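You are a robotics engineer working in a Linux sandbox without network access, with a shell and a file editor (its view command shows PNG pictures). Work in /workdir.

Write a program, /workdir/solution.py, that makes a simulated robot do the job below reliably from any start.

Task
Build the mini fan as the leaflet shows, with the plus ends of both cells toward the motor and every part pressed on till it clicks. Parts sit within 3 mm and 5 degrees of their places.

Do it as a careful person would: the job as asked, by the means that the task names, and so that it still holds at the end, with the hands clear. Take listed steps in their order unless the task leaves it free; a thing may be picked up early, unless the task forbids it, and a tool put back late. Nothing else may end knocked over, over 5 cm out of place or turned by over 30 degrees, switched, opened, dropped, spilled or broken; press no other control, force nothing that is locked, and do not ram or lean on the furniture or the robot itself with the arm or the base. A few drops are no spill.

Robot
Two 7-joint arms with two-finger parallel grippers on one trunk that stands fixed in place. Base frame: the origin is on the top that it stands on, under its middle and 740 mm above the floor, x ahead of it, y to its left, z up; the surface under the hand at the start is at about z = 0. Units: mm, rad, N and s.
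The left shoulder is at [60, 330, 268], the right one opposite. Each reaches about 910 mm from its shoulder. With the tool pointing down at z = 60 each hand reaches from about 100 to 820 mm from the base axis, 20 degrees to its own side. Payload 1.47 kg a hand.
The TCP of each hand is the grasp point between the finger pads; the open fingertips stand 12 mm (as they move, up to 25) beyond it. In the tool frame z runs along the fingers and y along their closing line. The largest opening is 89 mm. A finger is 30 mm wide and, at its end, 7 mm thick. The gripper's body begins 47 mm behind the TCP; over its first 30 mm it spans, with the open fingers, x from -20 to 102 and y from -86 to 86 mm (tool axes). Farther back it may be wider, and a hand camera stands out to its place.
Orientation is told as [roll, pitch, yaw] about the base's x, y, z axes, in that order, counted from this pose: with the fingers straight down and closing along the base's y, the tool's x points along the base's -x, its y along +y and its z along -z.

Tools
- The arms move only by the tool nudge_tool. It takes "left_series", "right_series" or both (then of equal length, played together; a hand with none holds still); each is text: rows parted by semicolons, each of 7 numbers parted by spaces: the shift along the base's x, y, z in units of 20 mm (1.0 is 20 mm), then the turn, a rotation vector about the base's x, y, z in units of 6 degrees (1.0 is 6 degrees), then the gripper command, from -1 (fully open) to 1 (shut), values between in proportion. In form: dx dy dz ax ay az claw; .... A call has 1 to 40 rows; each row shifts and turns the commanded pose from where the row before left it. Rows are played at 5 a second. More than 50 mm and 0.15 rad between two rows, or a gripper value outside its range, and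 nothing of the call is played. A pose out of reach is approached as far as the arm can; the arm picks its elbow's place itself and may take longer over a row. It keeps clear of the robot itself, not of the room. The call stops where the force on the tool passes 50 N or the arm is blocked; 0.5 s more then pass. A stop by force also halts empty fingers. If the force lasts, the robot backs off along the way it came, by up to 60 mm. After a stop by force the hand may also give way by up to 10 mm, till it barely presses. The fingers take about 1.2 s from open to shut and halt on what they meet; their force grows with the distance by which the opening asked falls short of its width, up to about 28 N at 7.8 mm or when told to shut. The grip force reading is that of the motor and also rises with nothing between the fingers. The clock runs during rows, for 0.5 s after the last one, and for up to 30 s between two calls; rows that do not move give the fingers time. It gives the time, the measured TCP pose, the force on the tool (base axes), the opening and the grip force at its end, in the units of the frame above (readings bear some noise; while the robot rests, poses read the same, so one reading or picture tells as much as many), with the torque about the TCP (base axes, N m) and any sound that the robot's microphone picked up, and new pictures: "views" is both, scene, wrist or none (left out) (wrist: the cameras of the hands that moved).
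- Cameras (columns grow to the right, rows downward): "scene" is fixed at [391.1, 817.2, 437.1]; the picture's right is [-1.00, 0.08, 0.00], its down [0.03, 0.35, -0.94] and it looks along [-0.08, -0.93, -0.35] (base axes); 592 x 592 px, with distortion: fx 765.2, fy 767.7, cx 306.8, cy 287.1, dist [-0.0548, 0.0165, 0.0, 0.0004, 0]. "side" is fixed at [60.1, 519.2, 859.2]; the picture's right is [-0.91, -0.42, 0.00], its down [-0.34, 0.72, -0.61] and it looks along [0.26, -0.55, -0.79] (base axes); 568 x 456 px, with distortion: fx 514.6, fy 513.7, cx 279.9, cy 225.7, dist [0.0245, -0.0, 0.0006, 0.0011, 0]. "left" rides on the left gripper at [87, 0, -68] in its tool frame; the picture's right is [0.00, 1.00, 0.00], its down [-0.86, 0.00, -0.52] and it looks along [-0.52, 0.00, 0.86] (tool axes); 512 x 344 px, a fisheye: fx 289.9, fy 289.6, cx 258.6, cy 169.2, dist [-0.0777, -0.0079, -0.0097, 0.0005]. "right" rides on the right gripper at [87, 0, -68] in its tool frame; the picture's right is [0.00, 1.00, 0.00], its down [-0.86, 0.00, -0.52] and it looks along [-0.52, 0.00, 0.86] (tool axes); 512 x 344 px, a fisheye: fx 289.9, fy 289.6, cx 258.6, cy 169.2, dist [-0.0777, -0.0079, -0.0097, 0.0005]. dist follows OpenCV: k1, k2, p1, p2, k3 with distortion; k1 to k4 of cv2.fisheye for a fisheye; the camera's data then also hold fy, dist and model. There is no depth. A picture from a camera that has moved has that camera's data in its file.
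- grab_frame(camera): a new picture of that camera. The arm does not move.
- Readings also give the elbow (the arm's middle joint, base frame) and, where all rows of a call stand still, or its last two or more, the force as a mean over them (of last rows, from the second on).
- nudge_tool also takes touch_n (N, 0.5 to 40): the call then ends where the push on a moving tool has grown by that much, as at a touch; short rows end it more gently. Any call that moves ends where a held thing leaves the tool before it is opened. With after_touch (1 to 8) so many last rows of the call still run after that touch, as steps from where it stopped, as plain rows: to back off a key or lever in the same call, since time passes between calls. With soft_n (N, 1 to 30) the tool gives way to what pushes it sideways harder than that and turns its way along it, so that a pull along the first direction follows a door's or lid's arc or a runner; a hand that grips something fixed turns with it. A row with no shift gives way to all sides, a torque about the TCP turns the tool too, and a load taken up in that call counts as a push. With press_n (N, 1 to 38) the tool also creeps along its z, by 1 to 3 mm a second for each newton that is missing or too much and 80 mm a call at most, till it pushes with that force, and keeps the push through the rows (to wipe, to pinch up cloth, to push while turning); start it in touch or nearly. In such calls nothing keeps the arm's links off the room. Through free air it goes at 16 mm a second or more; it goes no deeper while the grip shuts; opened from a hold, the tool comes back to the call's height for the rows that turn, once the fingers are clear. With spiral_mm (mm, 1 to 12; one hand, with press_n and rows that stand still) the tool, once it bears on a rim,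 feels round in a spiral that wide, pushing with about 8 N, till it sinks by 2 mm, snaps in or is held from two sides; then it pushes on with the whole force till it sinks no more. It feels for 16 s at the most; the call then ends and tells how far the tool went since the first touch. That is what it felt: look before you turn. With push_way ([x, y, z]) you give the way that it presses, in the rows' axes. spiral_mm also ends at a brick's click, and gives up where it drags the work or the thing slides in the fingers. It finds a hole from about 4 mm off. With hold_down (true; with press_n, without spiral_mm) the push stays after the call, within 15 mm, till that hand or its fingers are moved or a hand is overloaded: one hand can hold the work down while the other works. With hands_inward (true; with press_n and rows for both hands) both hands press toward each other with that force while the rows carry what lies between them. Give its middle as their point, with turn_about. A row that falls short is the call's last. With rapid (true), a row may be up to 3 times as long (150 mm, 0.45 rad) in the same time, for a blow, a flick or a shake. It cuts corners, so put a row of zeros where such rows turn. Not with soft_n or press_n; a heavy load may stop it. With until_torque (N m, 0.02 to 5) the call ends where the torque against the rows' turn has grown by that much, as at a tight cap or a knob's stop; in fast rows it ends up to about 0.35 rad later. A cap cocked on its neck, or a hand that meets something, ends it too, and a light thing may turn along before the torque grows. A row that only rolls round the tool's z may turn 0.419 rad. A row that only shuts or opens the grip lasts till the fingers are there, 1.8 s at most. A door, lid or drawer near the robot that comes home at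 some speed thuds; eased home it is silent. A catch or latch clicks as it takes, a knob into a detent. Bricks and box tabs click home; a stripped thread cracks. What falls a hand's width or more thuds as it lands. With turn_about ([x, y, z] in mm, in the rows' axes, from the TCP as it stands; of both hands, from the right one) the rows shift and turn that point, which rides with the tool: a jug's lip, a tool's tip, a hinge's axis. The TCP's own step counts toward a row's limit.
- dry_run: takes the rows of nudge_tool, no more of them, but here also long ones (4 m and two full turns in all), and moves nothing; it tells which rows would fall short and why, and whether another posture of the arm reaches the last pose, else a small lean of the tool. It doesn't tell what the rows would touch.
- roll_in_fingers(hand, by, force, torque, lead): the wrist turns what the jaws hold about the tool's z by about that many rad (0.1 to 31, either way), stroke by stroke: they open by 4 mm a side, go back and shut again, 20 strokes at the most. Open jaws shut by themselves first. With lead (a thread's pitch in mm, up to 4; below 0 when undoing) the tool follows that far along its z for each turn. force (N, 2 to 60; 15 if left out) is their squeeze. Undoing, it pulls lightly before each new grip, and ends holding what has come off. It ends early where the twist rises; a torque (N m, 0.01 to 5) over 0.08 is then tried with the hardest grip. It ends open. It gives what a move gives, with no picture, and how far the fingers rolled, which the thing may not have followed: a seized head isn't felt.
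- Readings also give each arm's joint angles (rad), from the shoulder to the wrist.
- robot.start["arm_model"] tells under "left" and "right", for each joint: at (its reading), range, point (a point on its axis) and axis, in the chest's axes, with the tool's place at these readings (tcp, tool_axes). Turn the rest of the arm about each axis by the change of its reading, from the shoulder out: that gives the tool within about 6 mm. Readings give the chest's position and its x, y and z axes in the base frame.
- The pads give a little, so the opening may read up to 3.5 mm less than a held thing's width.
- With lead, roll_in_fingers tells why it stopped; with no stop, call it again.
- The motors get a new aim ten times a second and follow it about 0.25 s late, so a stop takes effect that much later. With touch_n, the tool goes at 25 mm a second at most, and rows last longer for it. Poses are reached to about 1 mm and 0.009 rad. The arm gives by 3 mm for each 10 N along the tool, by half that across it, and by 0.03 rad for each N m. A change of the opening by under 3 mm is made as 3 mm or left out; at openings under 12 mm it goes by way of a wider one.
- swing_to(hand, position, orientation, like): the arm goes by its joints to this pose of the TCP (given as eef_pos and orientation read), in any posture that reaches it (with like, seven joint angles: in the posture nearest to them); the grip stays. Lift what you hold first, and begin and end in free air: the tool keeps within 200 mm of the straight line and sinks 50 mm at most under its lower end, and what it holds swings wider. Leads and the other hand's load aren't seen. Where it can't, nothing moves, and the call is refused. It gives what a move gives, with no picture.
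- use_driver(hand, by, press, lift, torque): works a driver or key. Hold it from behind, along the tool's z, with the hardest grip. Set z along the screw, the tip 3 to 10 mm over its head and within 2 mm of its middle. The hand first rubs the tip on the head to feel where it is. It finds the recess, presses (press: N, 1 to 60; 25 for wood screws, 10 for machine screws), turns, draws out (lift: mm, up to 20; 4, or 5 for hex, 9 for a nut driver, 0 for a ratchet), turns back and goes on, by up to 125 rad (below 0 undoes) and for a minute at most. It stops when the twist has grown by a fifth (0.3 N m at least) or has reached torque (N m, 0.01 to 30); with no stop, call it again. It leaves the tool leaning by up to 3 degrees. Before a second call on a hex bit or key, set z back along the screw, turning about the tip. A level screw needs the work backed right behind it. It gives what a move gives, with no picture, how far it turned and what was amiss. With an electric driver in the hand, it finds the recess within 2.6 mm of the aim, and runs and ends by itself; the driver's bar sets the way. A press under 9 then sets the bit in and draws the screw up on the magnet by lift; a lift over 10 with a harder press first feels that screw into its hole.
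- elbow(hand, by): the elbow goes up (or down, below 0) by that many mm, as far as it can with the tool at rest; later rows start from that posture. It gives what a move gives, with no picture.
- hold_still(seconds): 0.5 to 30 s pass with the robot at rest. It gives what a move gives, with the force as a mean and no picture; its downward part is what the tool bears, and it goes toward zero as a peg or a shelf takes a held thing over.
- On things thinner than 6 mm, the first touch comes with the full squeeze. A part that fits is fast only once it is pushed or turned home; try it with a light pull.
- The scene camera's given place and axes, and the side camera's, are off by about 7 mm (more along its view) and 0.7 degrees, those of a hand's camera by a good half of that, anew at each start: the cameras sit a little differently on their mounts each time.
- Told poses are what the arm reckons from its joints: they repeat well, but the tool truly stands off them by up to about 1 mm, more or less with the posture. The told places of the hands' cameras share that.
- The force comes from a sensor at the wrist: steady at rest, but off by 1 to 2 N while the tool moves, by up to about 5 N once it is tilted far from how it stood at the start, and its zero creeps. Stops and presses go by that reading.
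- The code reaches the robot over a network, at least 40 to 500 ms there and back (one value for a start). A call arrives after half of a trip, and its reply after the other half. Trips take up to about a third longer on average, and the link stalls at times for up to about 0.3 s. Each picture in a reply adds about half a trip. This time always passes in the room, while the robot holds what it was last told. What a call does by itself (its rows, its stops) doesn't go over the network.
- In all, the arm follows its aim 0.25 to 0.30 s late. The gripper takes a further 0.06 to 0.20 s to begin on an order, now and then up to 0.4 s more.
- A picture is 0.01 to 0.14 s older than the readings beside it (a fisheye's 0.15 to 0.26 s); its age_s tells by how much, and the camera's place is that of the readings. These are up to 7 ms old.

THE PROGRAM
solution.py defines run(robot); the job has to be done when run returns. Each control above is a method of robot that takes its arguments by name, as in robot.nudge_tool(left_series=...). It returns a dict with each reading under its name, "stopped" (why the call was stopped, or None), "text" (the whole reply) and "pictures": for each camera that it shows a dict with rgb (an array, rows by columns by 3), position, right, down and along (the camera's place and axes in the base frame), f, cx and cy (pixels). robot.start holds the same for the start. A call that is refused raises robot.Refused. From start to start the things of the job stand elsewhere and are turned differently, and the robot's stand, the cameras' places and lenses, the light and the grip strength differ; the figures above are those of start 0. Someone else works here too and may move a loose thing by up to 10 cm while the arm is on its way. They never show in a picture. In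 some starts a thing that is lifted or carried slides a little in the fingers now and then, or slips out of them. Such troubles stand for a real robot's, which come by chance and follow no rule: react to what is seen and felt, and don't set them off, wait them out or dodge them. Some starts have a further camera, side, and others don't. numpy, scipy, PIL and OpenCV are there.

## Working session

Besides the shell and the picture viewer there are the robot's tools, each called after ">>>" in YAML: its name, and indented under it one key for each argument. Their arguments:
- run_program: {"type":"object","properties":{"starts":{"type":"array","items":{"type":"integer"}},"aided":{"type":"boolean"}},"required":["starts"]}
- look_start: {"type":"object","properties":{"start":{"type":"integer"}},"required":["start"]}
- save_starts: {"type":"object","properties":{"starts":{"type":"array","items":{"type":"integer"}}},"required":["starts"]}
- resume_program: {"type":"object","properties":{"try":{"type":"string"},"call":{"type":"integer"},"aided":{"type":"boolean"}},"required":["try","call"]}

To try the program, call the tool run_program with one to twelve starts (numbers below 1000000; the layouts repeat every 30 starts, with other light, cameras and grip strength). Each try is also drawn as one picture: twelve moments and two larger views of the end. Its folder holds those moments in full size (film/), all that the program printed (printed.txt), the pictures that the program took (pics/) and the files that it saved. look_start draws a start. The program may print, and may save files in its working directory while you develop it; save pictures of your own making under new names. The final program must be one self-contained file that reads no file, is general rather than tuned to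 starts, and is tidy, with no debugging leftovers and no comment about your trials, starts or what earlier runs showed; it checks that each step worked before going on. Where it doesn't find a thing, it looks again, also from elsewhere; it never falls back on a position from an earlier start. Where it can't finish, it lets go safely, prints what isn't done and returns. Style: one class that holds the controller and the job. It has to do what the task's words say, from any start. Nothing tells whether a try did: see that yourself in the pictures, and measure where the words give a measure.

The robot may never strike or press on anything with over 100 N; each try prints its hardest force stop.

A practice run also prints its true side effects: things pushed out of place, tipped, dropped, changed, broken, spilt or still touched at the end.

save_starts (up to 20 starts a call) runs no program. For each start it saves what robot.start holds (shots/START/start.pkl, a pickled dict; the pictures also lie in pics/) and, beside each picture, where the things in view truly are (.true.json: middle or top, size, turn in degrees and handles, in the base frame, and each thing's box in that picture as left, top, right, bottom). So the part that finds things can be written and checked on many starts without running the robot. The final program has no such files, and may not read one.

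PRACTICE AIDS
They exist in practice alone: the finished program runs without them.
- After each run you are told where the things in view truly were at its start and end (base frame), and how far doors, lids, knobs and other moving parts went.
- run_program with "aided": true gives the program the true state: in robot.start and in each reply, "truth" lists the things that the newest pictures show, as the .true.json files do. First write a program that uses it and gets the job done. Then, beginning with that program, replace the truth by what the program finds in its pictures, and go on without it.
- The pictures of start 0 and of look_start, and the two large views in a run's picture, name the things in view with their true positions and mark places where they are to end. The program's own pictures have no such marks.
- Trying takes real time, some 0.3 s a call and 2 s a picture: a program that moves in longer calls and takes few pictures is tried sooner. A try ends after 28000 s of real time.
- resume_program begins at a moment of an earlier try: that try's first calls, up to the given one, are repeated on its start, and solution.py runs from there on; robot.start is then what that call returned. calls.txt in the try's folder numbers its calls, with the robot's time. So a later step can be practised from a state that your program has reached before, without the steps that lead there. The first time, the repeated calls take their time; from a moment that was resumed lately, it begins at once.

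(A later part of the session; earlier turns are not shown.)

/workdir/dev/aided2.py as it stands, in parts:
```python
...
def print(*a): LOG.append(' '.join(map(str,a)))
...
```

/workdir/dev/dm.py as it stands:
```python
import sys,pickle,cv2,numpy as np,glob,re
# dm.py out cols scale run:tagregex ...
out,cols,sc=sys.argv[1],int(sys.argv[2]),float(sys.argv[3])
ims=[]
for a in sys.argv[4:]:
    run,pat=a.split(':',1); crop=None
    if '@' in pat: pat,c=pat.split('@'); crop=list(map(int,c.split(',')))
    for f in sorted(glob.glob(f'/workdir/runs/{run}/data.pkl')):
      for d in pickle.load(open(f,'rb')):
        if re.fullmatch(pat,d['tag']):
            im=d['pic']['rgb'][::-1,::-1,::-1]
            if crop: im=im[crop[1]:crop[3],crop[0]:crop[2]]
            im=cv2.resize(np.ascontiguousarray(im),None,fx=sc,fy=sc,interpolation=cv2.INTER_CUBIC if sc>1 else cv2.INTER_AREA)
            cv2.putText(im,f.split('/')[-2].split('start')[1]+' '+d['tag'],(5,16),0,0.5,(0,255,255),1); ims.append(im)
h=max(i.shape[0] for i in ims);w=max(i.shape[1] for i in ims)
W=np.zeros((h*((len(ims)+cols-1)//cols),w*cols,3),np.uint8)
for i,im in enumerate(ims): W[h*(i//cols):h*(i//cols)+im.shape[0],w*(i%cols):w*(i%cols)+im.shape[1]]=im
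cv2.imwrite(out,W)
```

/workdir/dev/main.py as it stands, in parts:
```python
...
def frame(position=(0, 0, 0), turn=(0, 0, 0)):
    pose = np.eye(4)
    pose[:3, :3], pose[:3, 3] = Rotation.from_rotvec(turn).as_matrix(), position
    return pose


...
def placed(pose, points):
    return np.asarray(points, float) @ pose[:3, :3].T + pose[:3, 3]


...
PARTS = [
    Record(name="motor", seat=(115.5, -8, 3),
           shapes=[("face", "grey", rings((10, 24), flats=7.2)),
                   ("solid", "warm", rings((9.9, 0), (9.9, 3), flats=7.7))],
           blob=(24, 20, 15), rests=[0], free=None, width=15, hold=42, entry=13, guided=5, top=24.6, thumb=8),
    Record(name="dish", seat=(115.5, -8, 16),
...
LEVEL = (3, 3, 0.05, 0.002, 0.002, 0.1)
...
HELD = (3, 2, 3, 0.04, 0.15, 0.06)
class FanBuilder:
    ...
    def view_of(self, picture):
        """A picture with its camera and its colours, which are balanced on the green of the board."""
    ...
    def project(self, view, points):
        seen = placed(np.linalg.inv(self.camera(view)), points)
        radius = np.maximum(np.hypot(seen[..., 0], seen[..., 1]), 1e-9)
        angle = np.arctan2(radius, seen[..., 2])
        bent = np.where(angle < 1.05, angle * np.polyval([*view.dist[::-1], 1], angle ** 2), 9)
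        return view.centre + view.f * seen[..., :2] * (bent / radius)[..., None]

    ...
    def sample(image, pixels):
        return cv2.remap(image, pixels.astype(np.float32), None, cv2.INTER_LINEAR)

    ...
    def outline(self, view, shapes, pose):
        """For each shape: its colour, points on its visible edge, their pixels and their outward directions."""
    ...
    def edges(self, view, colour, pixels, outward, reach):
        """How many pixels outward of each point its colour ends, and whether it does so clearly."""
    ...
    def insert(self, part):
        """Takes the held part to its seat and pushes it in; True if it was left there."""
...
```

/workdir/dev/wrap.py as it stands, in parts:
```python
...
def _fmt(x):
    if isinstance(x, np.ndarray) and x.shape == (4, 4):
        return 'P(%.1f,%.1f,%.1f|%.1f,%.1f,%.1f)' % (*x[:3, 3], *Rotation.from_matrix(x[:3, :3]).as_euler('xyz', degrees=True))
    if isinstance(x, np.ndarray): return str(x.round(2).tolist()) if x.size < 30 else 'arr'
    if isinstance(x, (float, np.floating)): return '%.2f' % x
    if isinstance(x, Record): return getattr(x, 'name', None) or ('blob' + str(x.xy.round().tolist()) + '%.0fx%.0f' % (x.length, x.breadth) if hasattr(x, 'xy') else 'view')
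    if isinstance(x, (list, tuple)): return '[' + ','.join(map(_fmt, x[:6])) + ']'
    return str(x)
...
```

View /workdir/runs/017_start0/film.png

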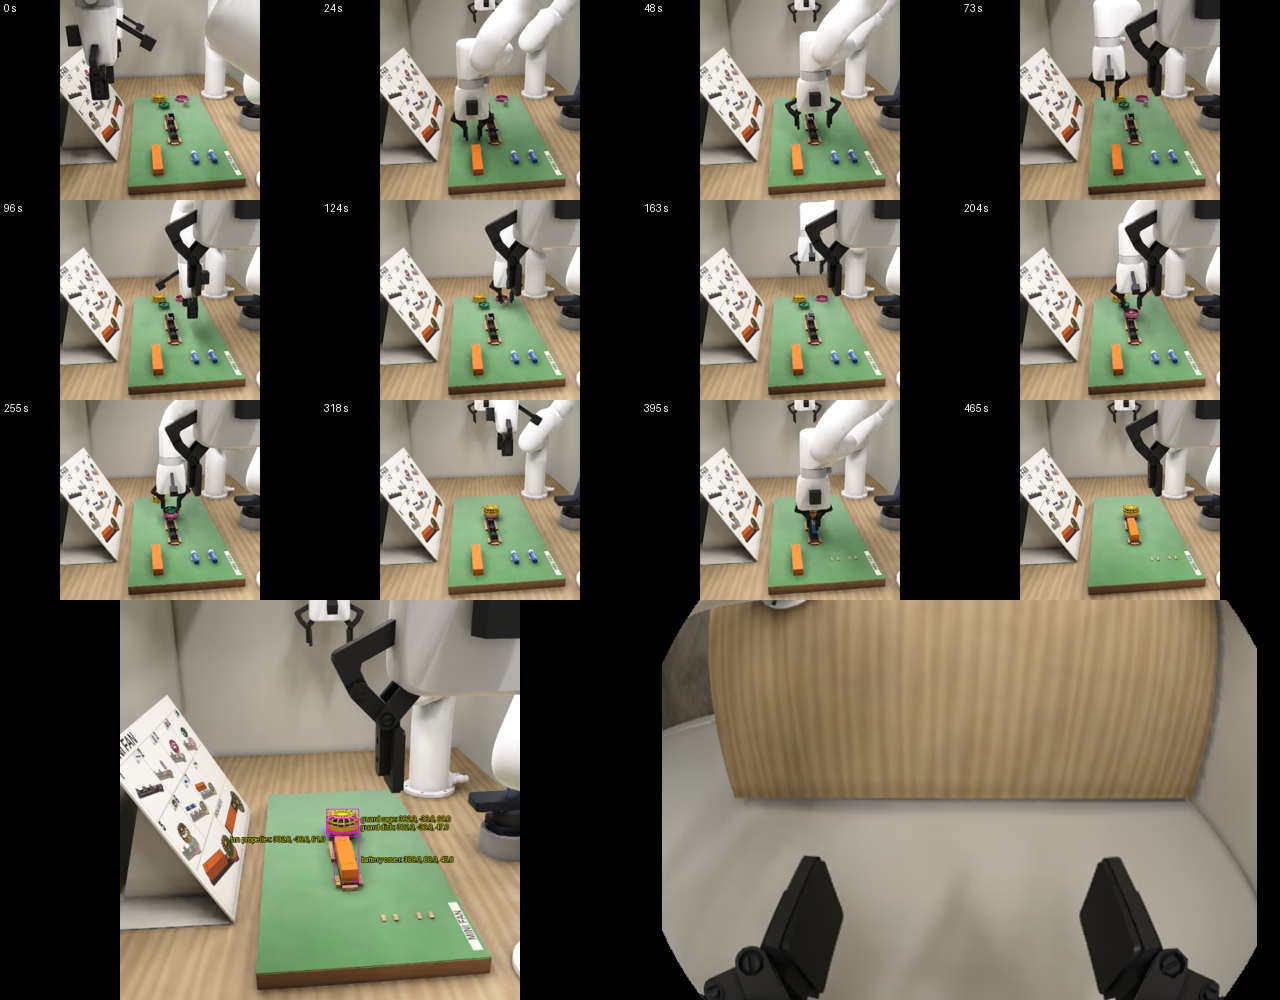

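```bash
cd /workdir && cat > dev/lg.sh <<'E'
#!/bin/sh
# lg.sh run [from-pattern]  : condensed log
grep -vE "swing|sight |adjust|_calibrate|_overview| sits .*False|feel_board|fit .*\[view,view\]" runs/$1/log.txt | sed -e 's/\[3,3,0.05,0.00,0.00,0.10\]/LEVEL/; s/\[3,2,3,0.04,0.15,0.06\]/HELD/; s/\[24,16,10,7,5,3\]//; s/\[1,1,2,0.05,0.05,0.05\]/SEAT/; s/\.0,/,/g; s/\.0\]/]/g; s/, /,/g; s/\[view\] //' | cut -c1-${W:-300}
E
chmod +x dev/lg.sh; dev/lg.sh 017_start8 | grep -vE "fit .*(LEVEL|HELD) =>|_pick|_survey" | head -120
```

```text
14.0 sight_stick view => P(311.5,127.5,25.0|0,0,-90.0) 
70.3 sight_stick view => P(307.1,126,25.0|0,0,-90.4) 
125.3 locate motor [view,view] blob[231,-94]20x15 => P(230.1,-94.6,25.2|-0,-0,-89.6) 
134.3 pick motor P(230.1,-94.6,25.2|-0,-0,-89.6) => True P(0.1,0.2,-42.4|0,-0,-1.3) P(229.9,-94.6,67.6|0,0,-89.5) w15.1
139.8    pic 18 0_check_hold [([303,13,77],-89,1,60.0)]
139.8 fit motor P(303.5,12.4,59.3|-0.5,-0.7,-90.6) HELD  => [P(303.3,12.8,59.9|-0.9,-0.2,-91.5),0.67] 
139.8 check_hold  => None P(0.1,0.2,-42.4|0,-0,-1.3) P(303.6,13.4,102.4|-0.2,-0.2,-89.0) w15.1
158.4    !! nudge_tool heard: snap
160.2 push P(302.4,13.6,70.6|0,0,-88.8) 22 5 => -0.40 13.0:0 11.4:-0 11.0:4(0.3,0.3|-1,-2) 10.5:4(-0,-0.4|1,-1) 10.4:8(-0,-0.4|0,-2) 6.6:1(-1,-1.5|1,1) 4.4:0 3.7:0 2.4:0 2.4:0 1.2:1 1.1:3(0.5,-0.7|-0,-1) 1.0:5(0.4,-0.6|0,-2) 0.9:10(0.4,-0.6|-0,-2) 0.9:11(0.3,-0.8|0,0) 0.8:13(0.3,-0.8|-1,-1) -0.4:17(
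163.2 insert motor => True 
169.3    pic 19 0_inspect [([302,13,45],-89,0,28.0)]
169.3 fit motor P(302.9,13.6,28.2|0,0,-90.2) SEAT => [P(302.8,13.5,28.7|0.2,-0.2,-90.0),0.48] 
169.3 sits motor P(302.8,13.5,28.7|0.2,-0.2,-90.0) 2.20 => True 
169.3 build_in motor => None 
177.7 locate dish [view,view] blob[236,-169]59x58 => P(235.4,-169.8,25.2|0,0,-90.4) 
188.5 pick dish P(235.4,-169.8,25.2|0,0,-90.4) => True P(0.2,-0.2,-23.5|-0,-0.2,0.3) P(235.7,-169.5,48.7|0,0.3,-90.4) w58.0
194.6    pic 24 1_check_hold [([303,13,77],-90,0,71.0)]
194.6 fit dish P(302.8,13.2,71.2|-0.5,-0.1,-90.2) HELD  => [P(303,12.5,70.3|0.2,-1.1,-90.3),0.93] 
194.6 check_hold  => None P(0.2,-0.2,-23.5|-0,-0.2,0.3) P(302.9,13.6,94.9|0.2,0,-90.4) w58.0
206.9    !! nudge_tool heard: snap
208.7 push P(303.1,13.7,64.7|0,0.2,-90.5) 22 5 => -0.22 12.7:0 10.4:0 8.3:0 6.2:0 4.1:0 2.6:0 1.2:3(0.3,0.6|-0,-0) 1.1:6(0.3,0.6|-1,-1) 1.1:6(0.6,0.4|0,0) 1.0:10(0.4,0.5|-0,-1) 0.9:15(0.4,0.5|-1,-2) -0.2:14(0,-0.1|-1,-1) -0.1:4(0.1,0.0|-1,-2)
212.2 insert dish => True 
217.7    pic 25 1_inspect [([303,13,47],-90,0,41.0)]
217.7 fit dish P(303.4,13.8,41.2|0,0,-90.1) SEAT => [P(303.3,13.5,40.7|-0,0.7,-91.0),0.62] 
217.7 sits dish P(303.3,13.5,40.7|-0,0.7,-91.0) 2.20 => True 
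217.7 build_in dish => None 
226.6 locate propeller [view,view] blob[321,-90]47x47 => P(320.3,-89.9,35.2|-0,-0,-90.1) 
236.2 pick propeller P(320.3,-89.9,35.2|-0,-0,-90.1) => True P(-0.2,0.2,-24.9|-0,0.1,-0.1) P(320,-89.8,60.1|0,-0.1,-90.0) w46.0
241.4    pic 30 2_check_hold [([303,13,78],-91,0,73.0)]
241.4 fit propeller P(302.9,13.4,72.5|-0,0.4,-90.6) HELD  => [P(302.8,13.3,72.6|-0.4,0.5,-90.6),0.94] 
241.4 check_hold  => None P(-0.2,0.2,-24.9|-0,0.1,-0.1) P(302.6,13.4,97.8|0.1,0.2,-90.5) w46.0
251.3    !! nudge_tool heard: snap
253.2 push P(303.1,13.6,80.1|0,-0.1,-90.1) 22 3.30 => -0.01 6.6:0 4.4:0 3.2:0 1.3:0 1.1:4(0.4,0.1|-1,-1) 1.0:6(0.5,0.1|-1,-1) 1.0:7(0.3,-0.0|0,-0) -0.0:9(-0,-0.0|0,-1) 0.1:1
256.2 insert propeller => True 
261.7    pic 31 2_inspect [([303,13,61],-90,0,55.0)]
261.7 fit propeller P(303.2,13.7,55.2|0,0,-90.0) SEAT => [P(303,13.4,55.1|0.7,0.7,-90.0),0.88] 
261.7 sits propeller P(303,13.4,55.1|0.7,0.7,-90.0) 2.20 => True 
261.7 build_in propeller => None 
271.1 locate cage [view,view] blob[336,-170]63x62 => P(335.3,-169.8,25.2|-0,0,-90.0) 
280.7 pick cage P(335.3,-169.8,25.2|-0,0,-90.0) => True P(0.1,0.3,-24.0|0.1,0.1,-0.1) P(335.4,-169.7,49.2|-0.1,-0.1,-89.9) w59.2
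282.9    !! nudge_tool stopped in row 4 (right hand): the held thing left the tool; the commanded pose is now the measured one
284.4 insert cage => False 
300.3 locate cage [view,view] blob[331,-143]63x62 => P(330,-142.7,25.2|0,0,-90.0) 
310.7 pick cage P(330,-142.7,25.2|0,0,-90.0) => True P(0.2,0.4,-23.5|0.3,-0.3,-0.1) P(330.4,-142.7,48.7|-0.3,0.3,-89.9) w58.8
316.6    pic 41 3_check_hold [([302,13,88],-94,0,77.0)]
316.6 fit cage P(302.4,13.3,76.1|-0.2,0.5,-90.0) HELD  => [P(302.4,13.1,75.9|-0.2,-0.6,-90.0),0.71] 
316.6 check_hold  => None P(0.2,0.4,-23.5|0.3,-0.3,-0.1) P(302.1,13.7,100.4|-0.3,0.3,-89.9) w58.8
326.1    !! nudge_tool heard: snap
327.9 push P(302.9,13.9,72.7|-0.3,0.3,-90.0) 22 2.80 => -0.11 5.6:0 3.5:-0 1.5:-0 1.1:2(0.1,0.4|1,-1) 1.0:4(0.2,0.4|0,-0) 1.2:6(-0,0.7|-1,-1) 1.1:9(-0,0.7|0,-1) 1.0:10(-0.1,0.7|1,0) -0.1:11(0.1,0.0|1,-1) -0.0:1
330.9 insert cage => True 
336.4    pic 42 3_inspect [([303,14,60],-95,0,49.0)]
336.4 fit cage P(302.9,14.2,49.2|0,0,-90.0) SEAT => [P(302.8,14,49.3|0.2,1.1,-90.0),0.86] 
336.4 sits cage P(302.8,14,49.3|0.2,1.1,-90.0) 2.20 => True 
336.4 build_in cage => None 
354.4    pic 44 4_inspect [([215,280,32],-90,3,25.0),([265,280,32],-90,3,25.0)]
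362.3 locate first cell [view,view] blob[266,287]41x15 => P(264.8,278.9,32.4|-0,-0,-89.6) 
372.7 pick first cell P(264.8,278.9,32.4|-0,-0,-89.6) => True P(0.8,0.6,-21.5|0.1,0.3,-179.6) P(265,278.8,53.9|0.1,0.3,90.4) w13.9
378.8    pic 49 4_check_hold [([215,280,32],-90,3,25.0),([310,102,88],-90,1,80.0)]
378.8 fit first cell P(310,99.7,88.8|-0.1,-1.6,-89.6) HELD  => [P(309.9,98.7,89.4|-0.1,0.1,-89.4),0.64] 
378.8 check_hold  => None P(0.8,0.6,-21.5|0.1,0.3,-179.6) P(310.6,100.1,108.9|0.2,0.1,90.0) w13.9
394.9 push P(311.1,100.1,65.9|-0,0.3,89.9) 22 6 => 4.79 14.6:0 12.4:-0 10.9:-0 8.9:-0 6.8:0 5.5:2(0.1,0.0|-0,-1) 5.4:3(0.1,0.0|-0,-0) 5.3:5(0.1,0.1|1,0) 5.1:9(0.1,0.1|-2,-0) 5.0:11(0.1,0.2|-1,0) 5.0:14(0.1,0.2|-1,1) 5.0:18(0,0.3|-1,3) 4.9:19(0,0.4|-0,1) 4.8:25(0,0.4|-2,3) 5.4:2(0,0.2|-0,-0)
397.9 insert first cell => True 
410.1    !! nudge_tool heard: snap
411.9 push P(310.5,100.8,75.7|0,0,90.0) 28 7 => 0.69 8.8:0 6.2:0 5.2:2(0.1,-0.1|0,-0) 4.3:4(0.1,-0.2|-0,0) 4.0:5(-0.2,-0.2|1,0) 3.3:6(-0.4,-0.3|0,1) 3.2:7(-0.2,-0.2|-0,-1) 0.7:5(-0.4,-0.2|0,-0) 0.8:2(0.1,-0.7|0,1)
413.7 press first cell => None 
419.8    pic 50 4_inspect [([215,280,32],-90,3,25.0),([310,102,45],-90,1,38.0)]
419.8 fit first cell P(310.9,101,44.4|0,0,-89.7) SEAT => [P(310.2,100.5,46.0|0,1.7,-89.0),0.45] 
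419.8 sits first cell P(310.2,100.5,46.0|0,1.7,-89.0) 2.20 => True 
419.8 build_in first cell => None 
438.7 locate second cell [view,view] blob[216,286]40x17 => P(214.7,278.8,32.4|0,-0,-89.4) 
449.8 pick second cell P(214.7,278.8,32.4|0,-0,-89.4) => True P(-0.9,0.3,-20.4|5.2,-3.8,-179.7) P(217,278.2,53.9|5.3,-1.7,90.4) w13.9
455.5    pic 57 5_check_hold [([311,160,67],-90,9,58.0),([310,102,45],-90,1,38.0)]
455.5 fit second cell P(311,157.2,68.1|5.2,-0.5,-89.5) HELD  => [P(310.5,156.9,68.2|5.1,-0.6,-89.3),0.88] 
455.5 check_hold  => None P(-0.9,0.3,-20.4|5.2,-3.8,-179.7) P(311.3,157.1,88.2|0.1,-3.6,90.2) w13.9
469.0 push P(310.9,156.6,64.8|0,-3.8,90.0) 22 6 => 7.05 14.8:0 13.7:1 11.5:1(-0.2,-1.4|0,-2) 10.7:1(-0.2,-1.1|-0,-4) 9.1:1(-0.3,-1.4|-0,-1) 7.9:0 7.5:1(-0.1,-1.4|0,-1) 7.4:4(-0.1,-1.4|-0,0) 7.3:6(-0.1,-1.3|0,1) 7.2:11(-0.1,-1.3|-2,0) 7.1:12(-0.2,-1.3|1,0) 7.1:15(-0.2,-1.3|-0,1) 7.5:2(-0.2,-1.5|0,0)
473.1    pic 58 5_check_hold [([310,159,66],-90,9,57.0),([310,102,45],-90,1,38.0)]
473.1 fit second cell P(310.3,156.7,67.9|5.4,-0.3,-89.6) HELD  => [P(310,156,68.1|5.4,-0.5,-89.4),0.90] 
473.1 check_hold  => None P(-0.9,0.3,-20.4|5.2,-3.8,-179.7) P(310.5,156.5,88.0|-0.2,-3.8,90.1) w13.9
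485.6 push P(310.9,156.6,64.8|0,-3.8,90.0) 22 6 => 6.85 14.4:-0 13.0:2(0.6,-0.8|0,-1) 13.0:2(0.5,-0.7|1,-3) 10.6:-0(-0.7,-1.3|-0,-5) 9.1:-0 8.1:0 7.4:1 7.3:3(0.4,-1.7|1,-0) 7.2:6(0.2,-1.7|1,1) 7.1:8(0.2,-1.7|-1,-0) 6.9:13(0.2,-1.6|-1,1) 7.3:2(0.2,-1.8|0,-0)
489.6    pic 59 5_check_hold [([310,158,66],-90,9,57.0),([310,102,45],-90,1,38.0)]
489.6 fit second cell P(310.1,155.4,68.0|5.4,-0.4,-89.6) HELD  => [P(310,155,68.3|5.4,-0.7,-89.3),0.87] 
489.6 check_hold  => None P(-0.9,0.3,-20.4|5.2,-3.8,-179.7) P(310.3,155.3,88.1|-0.2,-3.7,90.1) w13.9
502.2 push P(310.9,155.3,64.8|0,-3.8,90.0) 22 6 => 6.75 14.3:0 12.1:0 11.1:0(0.5,-0.1|-1,-2) 9.9:0 8.9:0 7.8:0 7.4:2(0.5,-0.3|-0,0) 7.3:5(0.4,-0.3|0,1) 7.1:8(0.4,-0.4|-1,-0) 6.9:10(0.4,-0.4|-0,0) 6.8:15(0.4,-0.4|-0,2) 7.2:2(0.4,-0.6|-0,0)
506.2    pic 60 5_check_hold [([310,161,66],-90,9,57.0),([310,102,45],-90,1,38.0)]
506.2 fit second cell P(310.6,158,67.6|5.4,-0.4,-89.6) HELD  => [P(310.4,157.7,67.8|5.4,-0.5,-89.4),0.89] 
506.2 check_hold  => None P(-0.9,0.3,-20.4|5.2,-3.8,-179.7) P(310.8,157.9,87.7|-0.2,-3.7,90.1) w13.9
524.6 push P(310.9,157.9,64.8|0,-3.8,90.0) 22 6 => 3.05 14.5:0 14.0:2(0.6,-1.0|0,-0) 14.0:4(0.6,-0.9|-0,-1) 13.8:6(0.5,-1.0|1,-1) 11.9:6(0.3,-0.9|1,-1) 10.0:5(0.6,-1.2|-0,-1) 8.5:5(0.5,-1.1|-0,-2) 6.6:5(-0.2,-1.8|-2,-4) 5.6:4(0,-2.2|-1,-2) 4.6:5(0.2,-2.2|-1,-2) 3.8:5(0,-2.1|0,-2) 3.5:8(-0.1,-2.1|0,1
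527.6 insert second cell => True 
540.7 push P(310.6,157,75.7|0,0,90.0) 28 7 => 8.59 9.4:2(-0,-0.6|-1,2) 9.2:3(-0,-0.4|-1,-1) 9.1:6(-0,-0.4|-1,2) 8.9:10(0.1,-0.4|-1,0) 8.7:12(-0.2,-0.7|-1,0) 8.6:14(-0.3,-0.7|0,0) 8.9:1(-0.8,-1.1|-1,-0)
542.4 press second cell => None 
548.5    pic 61 5_inspect [([310,158,50],-90,19,35.0),([310,102,45],-90,1,38.0)]
548.5 fit second cell P(310.6,157,44.4|0,0,-89.7) SEAT => [P(310.4,156.8,44.7|-0,0.3,-91.5),0.29] 
561.7 push P(310.6,157,75.7|0,0,90.0) 28 7 => 8.59 9.3:3(0.7,-1.0|0,-2) 9.2:4(0.8,-1.0|-0,-2) 8.9:6(0.6,-1.2|1,0) 8.8:9(0.7,-1.2|-0,-1) 8.6:13(0.9,-1.1|-0,-0) 9.0:2(1,-1.2|-0,0)
563.4 press second cell => None 
569.3    pic 62 5_inspect [([310,158,50],-90,19,35.0),([310,102,45],-90,1,38.0)]
569.3 fit second cell P(310.6,157,44.4|0,0,-89.7) SEAT => [P(310.4,156.7,44.6|-0,0.5,-90.7),0.35] 
582.4 push P(310.6,157,75.7|0,0,90.0) 28 7 => 8.89 9.3:4(0.9,-0.5|0,-2) 9.4:4(0.3,-0.4|0,-1) 9.2:7(0.8,-0.4|-1,-2) 9.1:9(0.8,-0.5|0,1) 8.9:14(0.8,-0.5|-0,-1) 9.3:2(1.1,0.2|-0,-1)
584.1 press second cell => None 
590.0    pic 63 5_inspect [([310,158,50],-89,19,35.0),([310,102,45],-90,1,38.0)]
590.0 fit second cell P(310.6,157,44.4|0,0,-89.7) SEAT => [P(310.5,156.7,44.6|-0,0.4,-91.3),0.33] 
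603.7 locate second cell [view,view] blob[310,167]47x19 => P(310.2,151.8,54.7|0,15.3,-89.4) 
616.6 pick second cell P(310.2,151.8,54.7|0,15.3,-89.4) => False EMPTY
632.8 locate second cell [view,view] blob[311,167]47x19 => P(311,151.3,55.3|0,17.9,-91.5) 
646.1 pick second cell P(311,151.3,55.3|0,17.9,-91.5) => False EMPTY
661.9 locate second cell [view,view] blob[311,166]48x19 => P(311.2,152.1,54.3|0,13.3,-89.4) 
671.0 pick second cell P(311.2,152.1,54.3|0,13.3,-89.4) => True P(-0,1,-24.1|0.1,3,-178.6) P(311.4,147.1,74.6|0.1,-13.3,90.6) w12.8
675.7    pic 79 5_check_hold [([311,161,71],-91,12,62.0),([311,102,45],-90,1,38.0)]
675.7 fit second cell P(310.5,156.6,72.2|0.2,2.6,-89.1) HELD  => [P(311,158,72.5|0.2,-2.6,-89.2),0.65] 
675.7 check_hold  => None P(1.5,0.5,-23.7|0.2,-2.3,-178.7) P(311.6,157.7,97.3|-0.2,3,88.9) w12.8
679.5    !! nudge_tool stopped in row 1 (left hand): the held thing left the tool; the commanded pose is now the measured one
680.6 push P(311.1,154.6,68.0|0,-2.3,89.0) 22 6 => 16.08 14.4:0 16.1:6(0.9,-2.0|-0,-0) 16.5:0
680.6 insert second cell => False 
696.5 locate second cell [view,view] blob[311,167]47x19 => P(311.4,151.4,55.3|0,15.4,-91.9) 
709.8 pick second cell P(311.4,151.4,55.3|0,15.4,-91.9) => False EMPTY
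725.5 locate second cell [view,view] blob[311,167]47x19 => P(311.1,151.7,55.1|0,15.9,-90.3) 
740.6 pick second cell P(311.1,151.7,55.1|0,15.9,-90.3) => False EMPTY
756.6 locate second cell [view,view] blob[311,167]47x19 => P(311.1,151.7,54.7|0,15.7,-90.1) 
771.7 pick second cell P(311.1,151.7,54.7|0,15.7,-90.1) => False EMPTY
779.2 END done 5
```

```bash
cd /workdir && python dev/dm.py m1.png 3 1.6 '017_start8:0_calibrate@120,40,400,300' && python dev/dm.py m2.png 3 1.3 '017_start8:(4|5)_(inspect|check_hold)@100,20,420,300' && python -c "
from PIL import Image; print(Image.open('/workdir/m1.png').size, Image.open('/workdir/m2.png').size)"
```

```text
(1344, 1664) (1248, 1456)
```

View /workdir/m1.png

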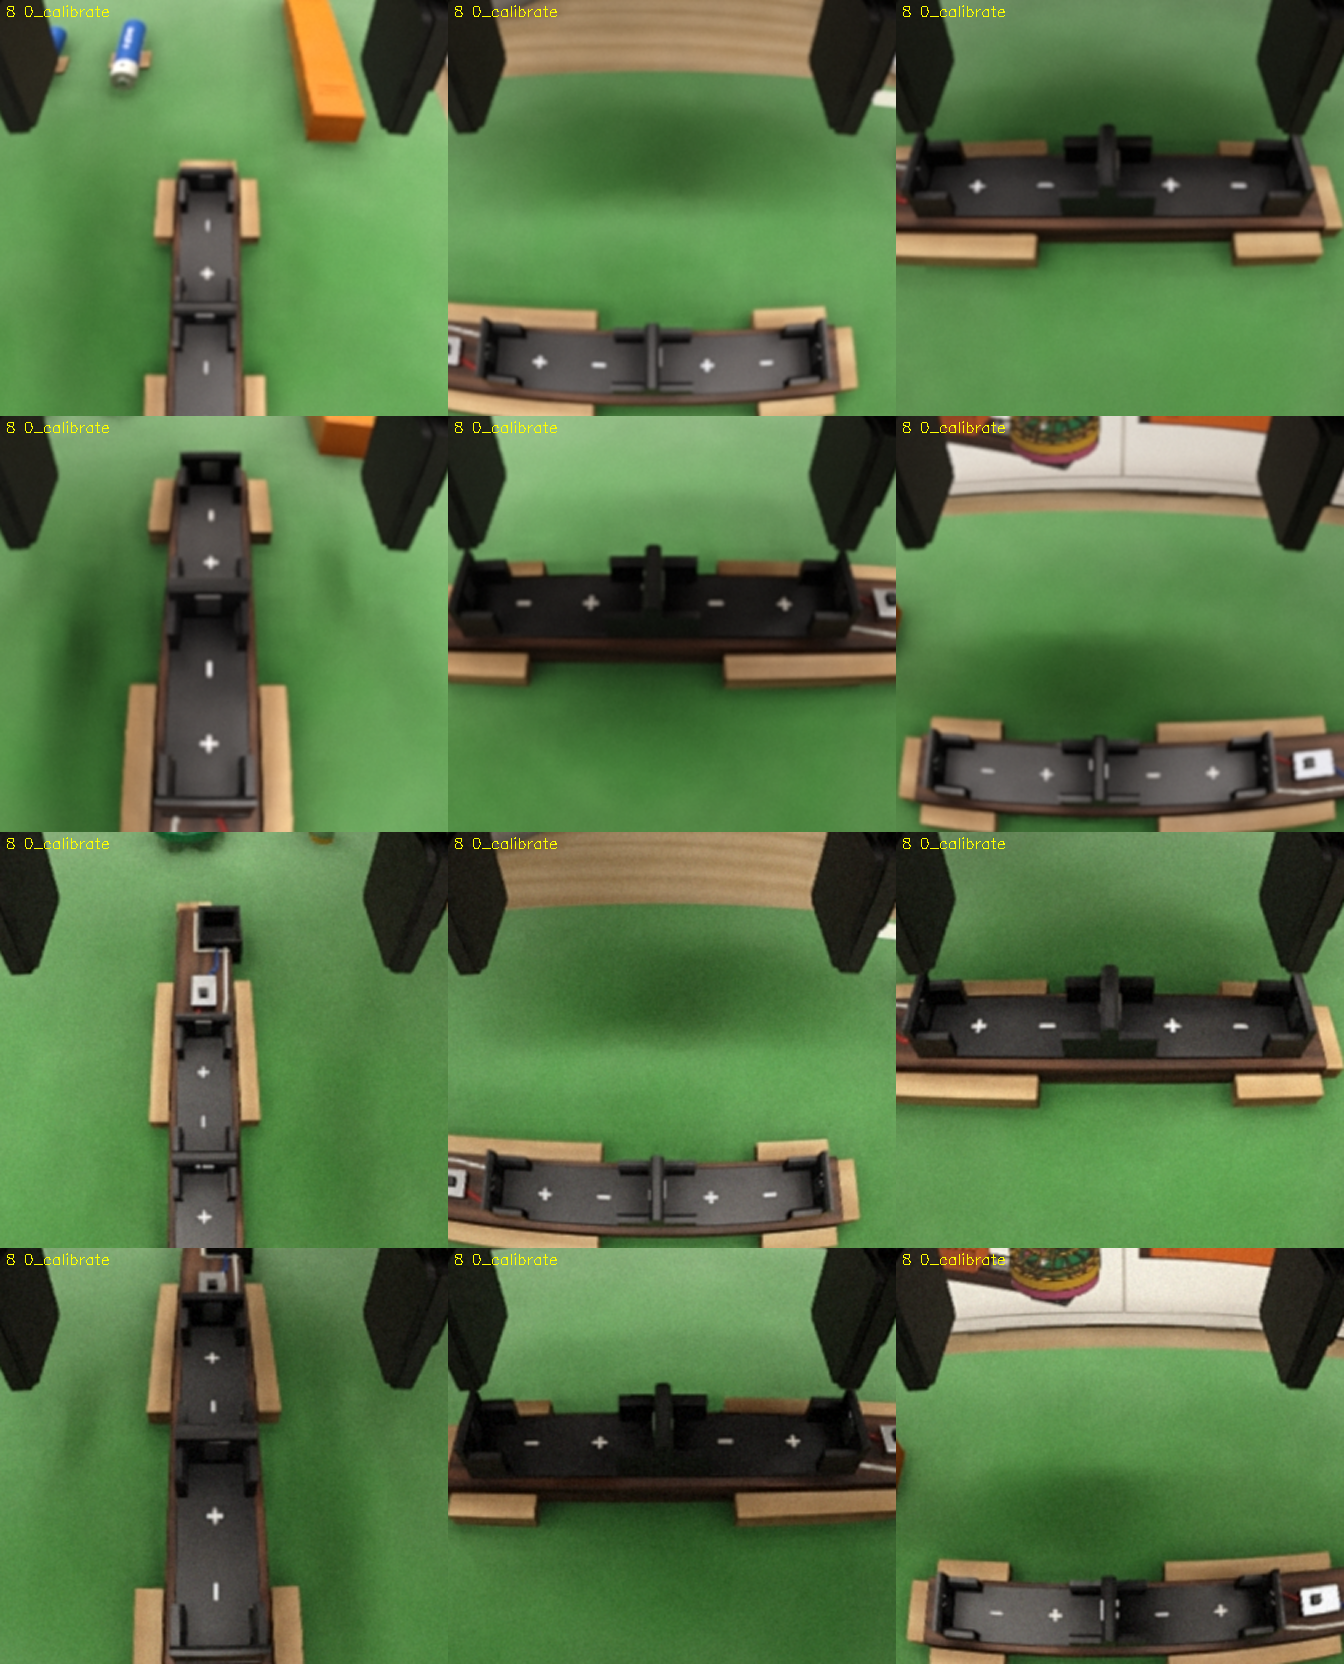

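```bash
cd /workdir && cat > t3.py <<'E'
import sys,pickle,glob,re,time; sys.path.insert(0,'dev')
from main import *
np.set_printoptions(suppress=True,linewidth=200)
def load(run):
    D=pickle.load(open(f'runs/{run}/data.pkl','rb')); b=FanBuilder(Record(start=None))
    def V(i):
        d=D[i]; b.arm=b.arms[d['hand']=='right']; b.reading=d['state']; b.arm.mount=d['mount']; b.arm.floor=d['floor']; b.arm.stick=d['stick']; b.done=PARTS[:int(d['tag'][0])]
        return b.view_of(d['pic'])
    return D,b,V
def rect(b,v,pose,z,half=36,sc=5,img=None):
    g=(np.stack(np.indices((2*half*sc,)*2),-1)+.5)/sc-half
    return b.sample(v.rgb if img is None else img,b.project(v,placed(pose,np.dstack([g,np.full(g.shape[:2],z)]))))
def truth(d,name):
    t=[t for t in d['truth'] if name in t['name']]
    return t[0] if t else None
E
cat > t4.py <<'E'
from t3 import *
D,b,V=load('017_start0'); ims=[]
for i,name,z in ((20,'dish',2.8),(21,'dish',2.8),(23,'dish',2.8),(24,'dish',2.8),(25,'dish',2.8),(27,'propeller',5),(30,'propeller',5),(31,'propeller',5),(32,'cage',20),(33,'cage',20),(36,'cage',20),(37,'cage',20)):
    v=V(i); t=truth(D[i],name); P=frame([*t['centre'][:2],t['foot_top_z'][0]+.6],[0,0,math.radians(t['yaw'])])
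    ims.append(rect(b,v,P,z,sc=4)[...,::-1].astype(np.uint8))
cv2.imwrite('m1.png',np.vstack([np.hstack(ims[i:i+4]) for i in range(0,12,4)]))
E
python t4.py
```

```text
(no output)
```

View /workdir/m1.png

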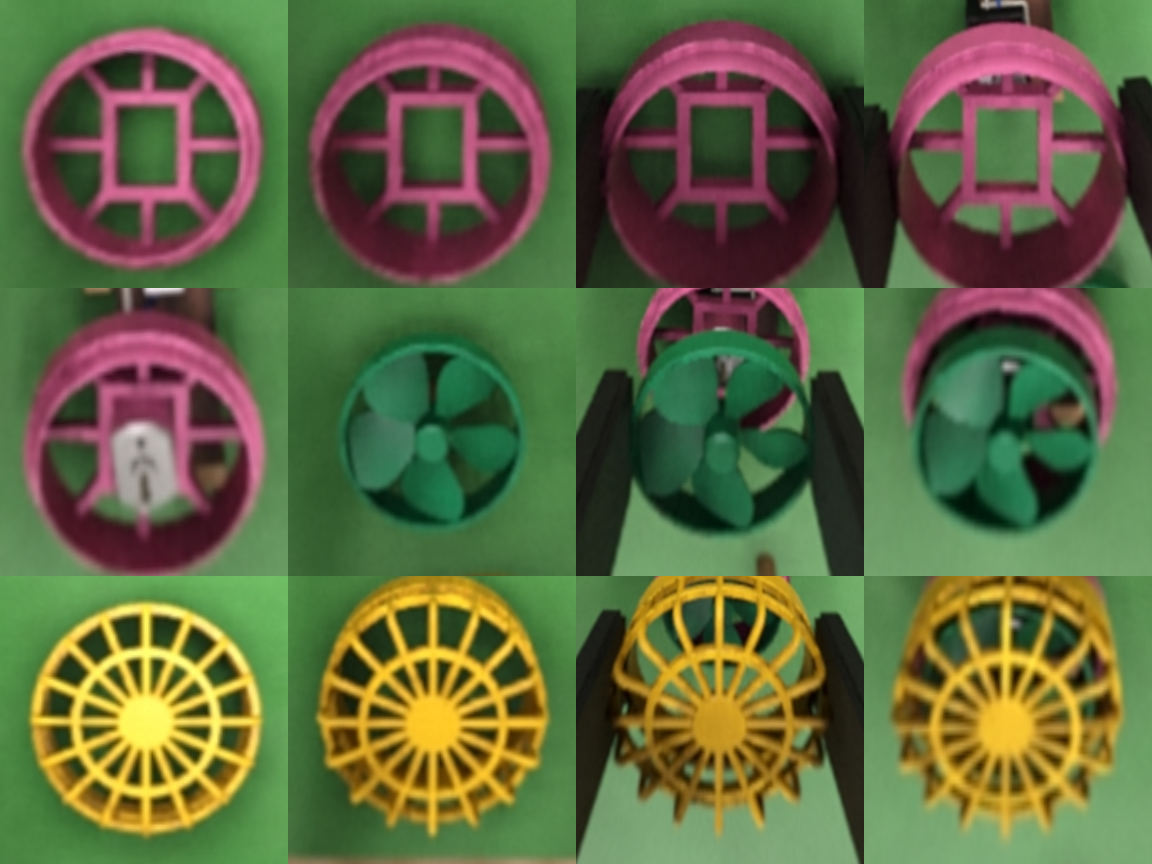

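```bash
cd /workdir && cat >> t3.py <<'E'
def overlay(b,v,part,pose,sc=3,half=(80,70),reach=3,pose2=None):
    O=list(b.outline(v,part.shapes,pose)); pts=np.vstack([o[2] for o in O]) if O else np.array([[256,172.]])
    c=np.clip((pts.min(0)+pts.max(0))/2,half,np.array([512,344])-half).astype(int); o0=c-half
    im=cv2.resize(v.rgb[o0[1]:o0[1]+2*half[1],o0[0]:o0[0]+2*half[0],::-1].astype(np.uint8),None,fx=sc,fy=sc,interpolation=cv2.INTER_CUBIC)
    for (kind,col),e,uv,n in O:
        off,ok=b.edges(v,col,uv,n,reach)
        for p,q,k in zip(uv,uv+n*off[:,None],ok):
            P=tuple(np.rint((p-o0+.5)*sc).astype(int).tolist());Q=tuple(np.rint((q-o0+.5)*sc).astype(int).tolist())
            if k: cv2.line(im,P,Q,(0,0,255),1)
            cv2.circle(im,P,1,(0,255,0) if k else (255,0,255),-1)
    return np.ascontiguousarray(im[::-1,::-1])
def sheet(ims,cols,out='m1.png'):
    ims=ims+[ims[0]*0]*(-len(ims)%cols); cv2.imwrite(out,np.vstack([np.hstack(ims[i:i+cols]) for i in range(0,len(ims),cols)]))
def P(x,y,z,r,p,w): 
    return frame([x,y,z],Rotation.from_euler('xyz',[r,p,w],degrees=True).as_rotvec())
def F(x): return 'None' if x is None else 'P(%.1f,%.1f,%.1f|%.1f,%.1f,%.1f)' % (*x[:3, 3], *Rotation.from_matrix(x[:3, :3]).as_euler('xyz', degrees=True))
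E
grep -n "pic 6[4-9]\|pic 7[0-9]" runs/017_start8/log.txt | cut -c1-60; sed -n '/pic 65/,/pic 69/p' runs/017_start8/log.txt | cut -c1-220
cat > t4.py <<'E'
from t3 import *
D,b,V=load('017_start8'); ims=[]
for i in (61,65,66):
    v=V(i); ims.append(overlay(b,v,PARTS[5],P(310.2,151.8,54.7,0,15.3,-89.4)))
for i in (61,65,66):
    v=V(i); ims.append(overlay(b,v,PARTS[5],P(310.2,157,50.4,0,17.5,-89.4)))
sheet(ims,3)
E
python t4.py
```

```text
241:596.7    pic 64 5_overview [([310.0, 158.0, 50.0], -89.0
244:600.5    pic 65 5_survey [([310.0, 158.0, 50.0], -89.0, 
246:603.7    pic 66 5_survey [([310.0, 158.0, 50.0], -89.0, 
249:610.1    pic 67 5_pick [([310.0, 158.0, 50.0], -89.0, 19
251:613.1    pic 68 5_pick [([311.0, 158.0, 50.0], -90.0, 18
254:625.8    pic 69 5_overview [([311.0, 158.0, 50.0], -92.0
257:629.6    pic 70 5_survey [([311.0, 158.0, 50.0], -92.0, 
259:632.8    pic 71 5_survey [([311.0, 158.0, 50.0], -92.0, 
262:639.2    pic 72 5_pick [([311.0, 158.0, 50.0], -92.0, 16
264:642.4    pic 73 5_pick [([311.0, 158.0, 50.0], -90.0, 19
267:654.8    pic 74 5_overview [([311.0, 158.0, 50.0], -90.0
270:658.6    pic 75 5_survey [([311.0, 158.0, 50.0], -90.0, 
272:661.9    pic 76 5_survey [([311.0, 158.0, 50.0], -90.0, 
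275:668.1    pic 77 5_pick [([311.0, 158.0, 50.0], -90.0, 19
277:671.0    pic 78 5_pick [([311.0, 158.0, 50.0], -89.0, 19
281:675.7    pic 79 5_check_hold [([311.0, 161.0, 71.0], -91
600.5    pic 65 5_survey [([310.0, 158.0, 50.0], -89.0, 19, 35.0), ([310.0, 102.0, 45.0], -90.0, 1, 38.0)]
600.5 sight second cell view => [blob[310.0, 167.0]47x19] 
603.7    pic 66 5_survey [([310.0, 158.0, 50.0], -89.0, 19, 35.0), ([310.0, 102.0, 45.0], -90.0, 1, 38.0)]
603.7 locate second cell [view,view] blob[310.0, 167.0]47x19 => P(310.2,151.8,54.7|0.0,15.3,-89.4) 
603.7 sits second cell P(310.2,151.8,54.7|0.0,15.3,-89.4) 7 => False 
610.1    pic 67 5_pick [([310.0, 158.0, 50.0], -89.0, 19, 35.0), ([310.0, 102.0, 45.0], -90.0, 1, 38.0)]
610.1 fit second cell [view] P(310.2,151.8,54.7|0.0,15.3,-89.4) [3,2,3,0.04,0.15,0.06] => [P(310.3,152.4,52.1|0.1,11.9,-89.1),0.54] 
613.1    pic 68 5_pick [([311.0, 158.0, 50.0], -90.0, 18, 35.0), ([311.0, 102.0, 45.0], -90.0, 1, 38.0)]
616.6 pick second cell P(310.2,151.8,54.7|0.0,15.3,-89.4) => False EMPTY
619.6    swing left [0.817, -0.297, -0.038, 2.531, -0.223, 1.107, -0.665] -> [1.007, -0.466, -0.077, 2.276, -0.038, 1.333, -2.192] [270.0, 59.7, 300.4]
625.8    pic 69 5_overview [([311.0, 158.0, 50.0], -92.0, 16, 36.0), ([311.0, 102.0, 45.0], -90.0, 1, 38.0)]
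```

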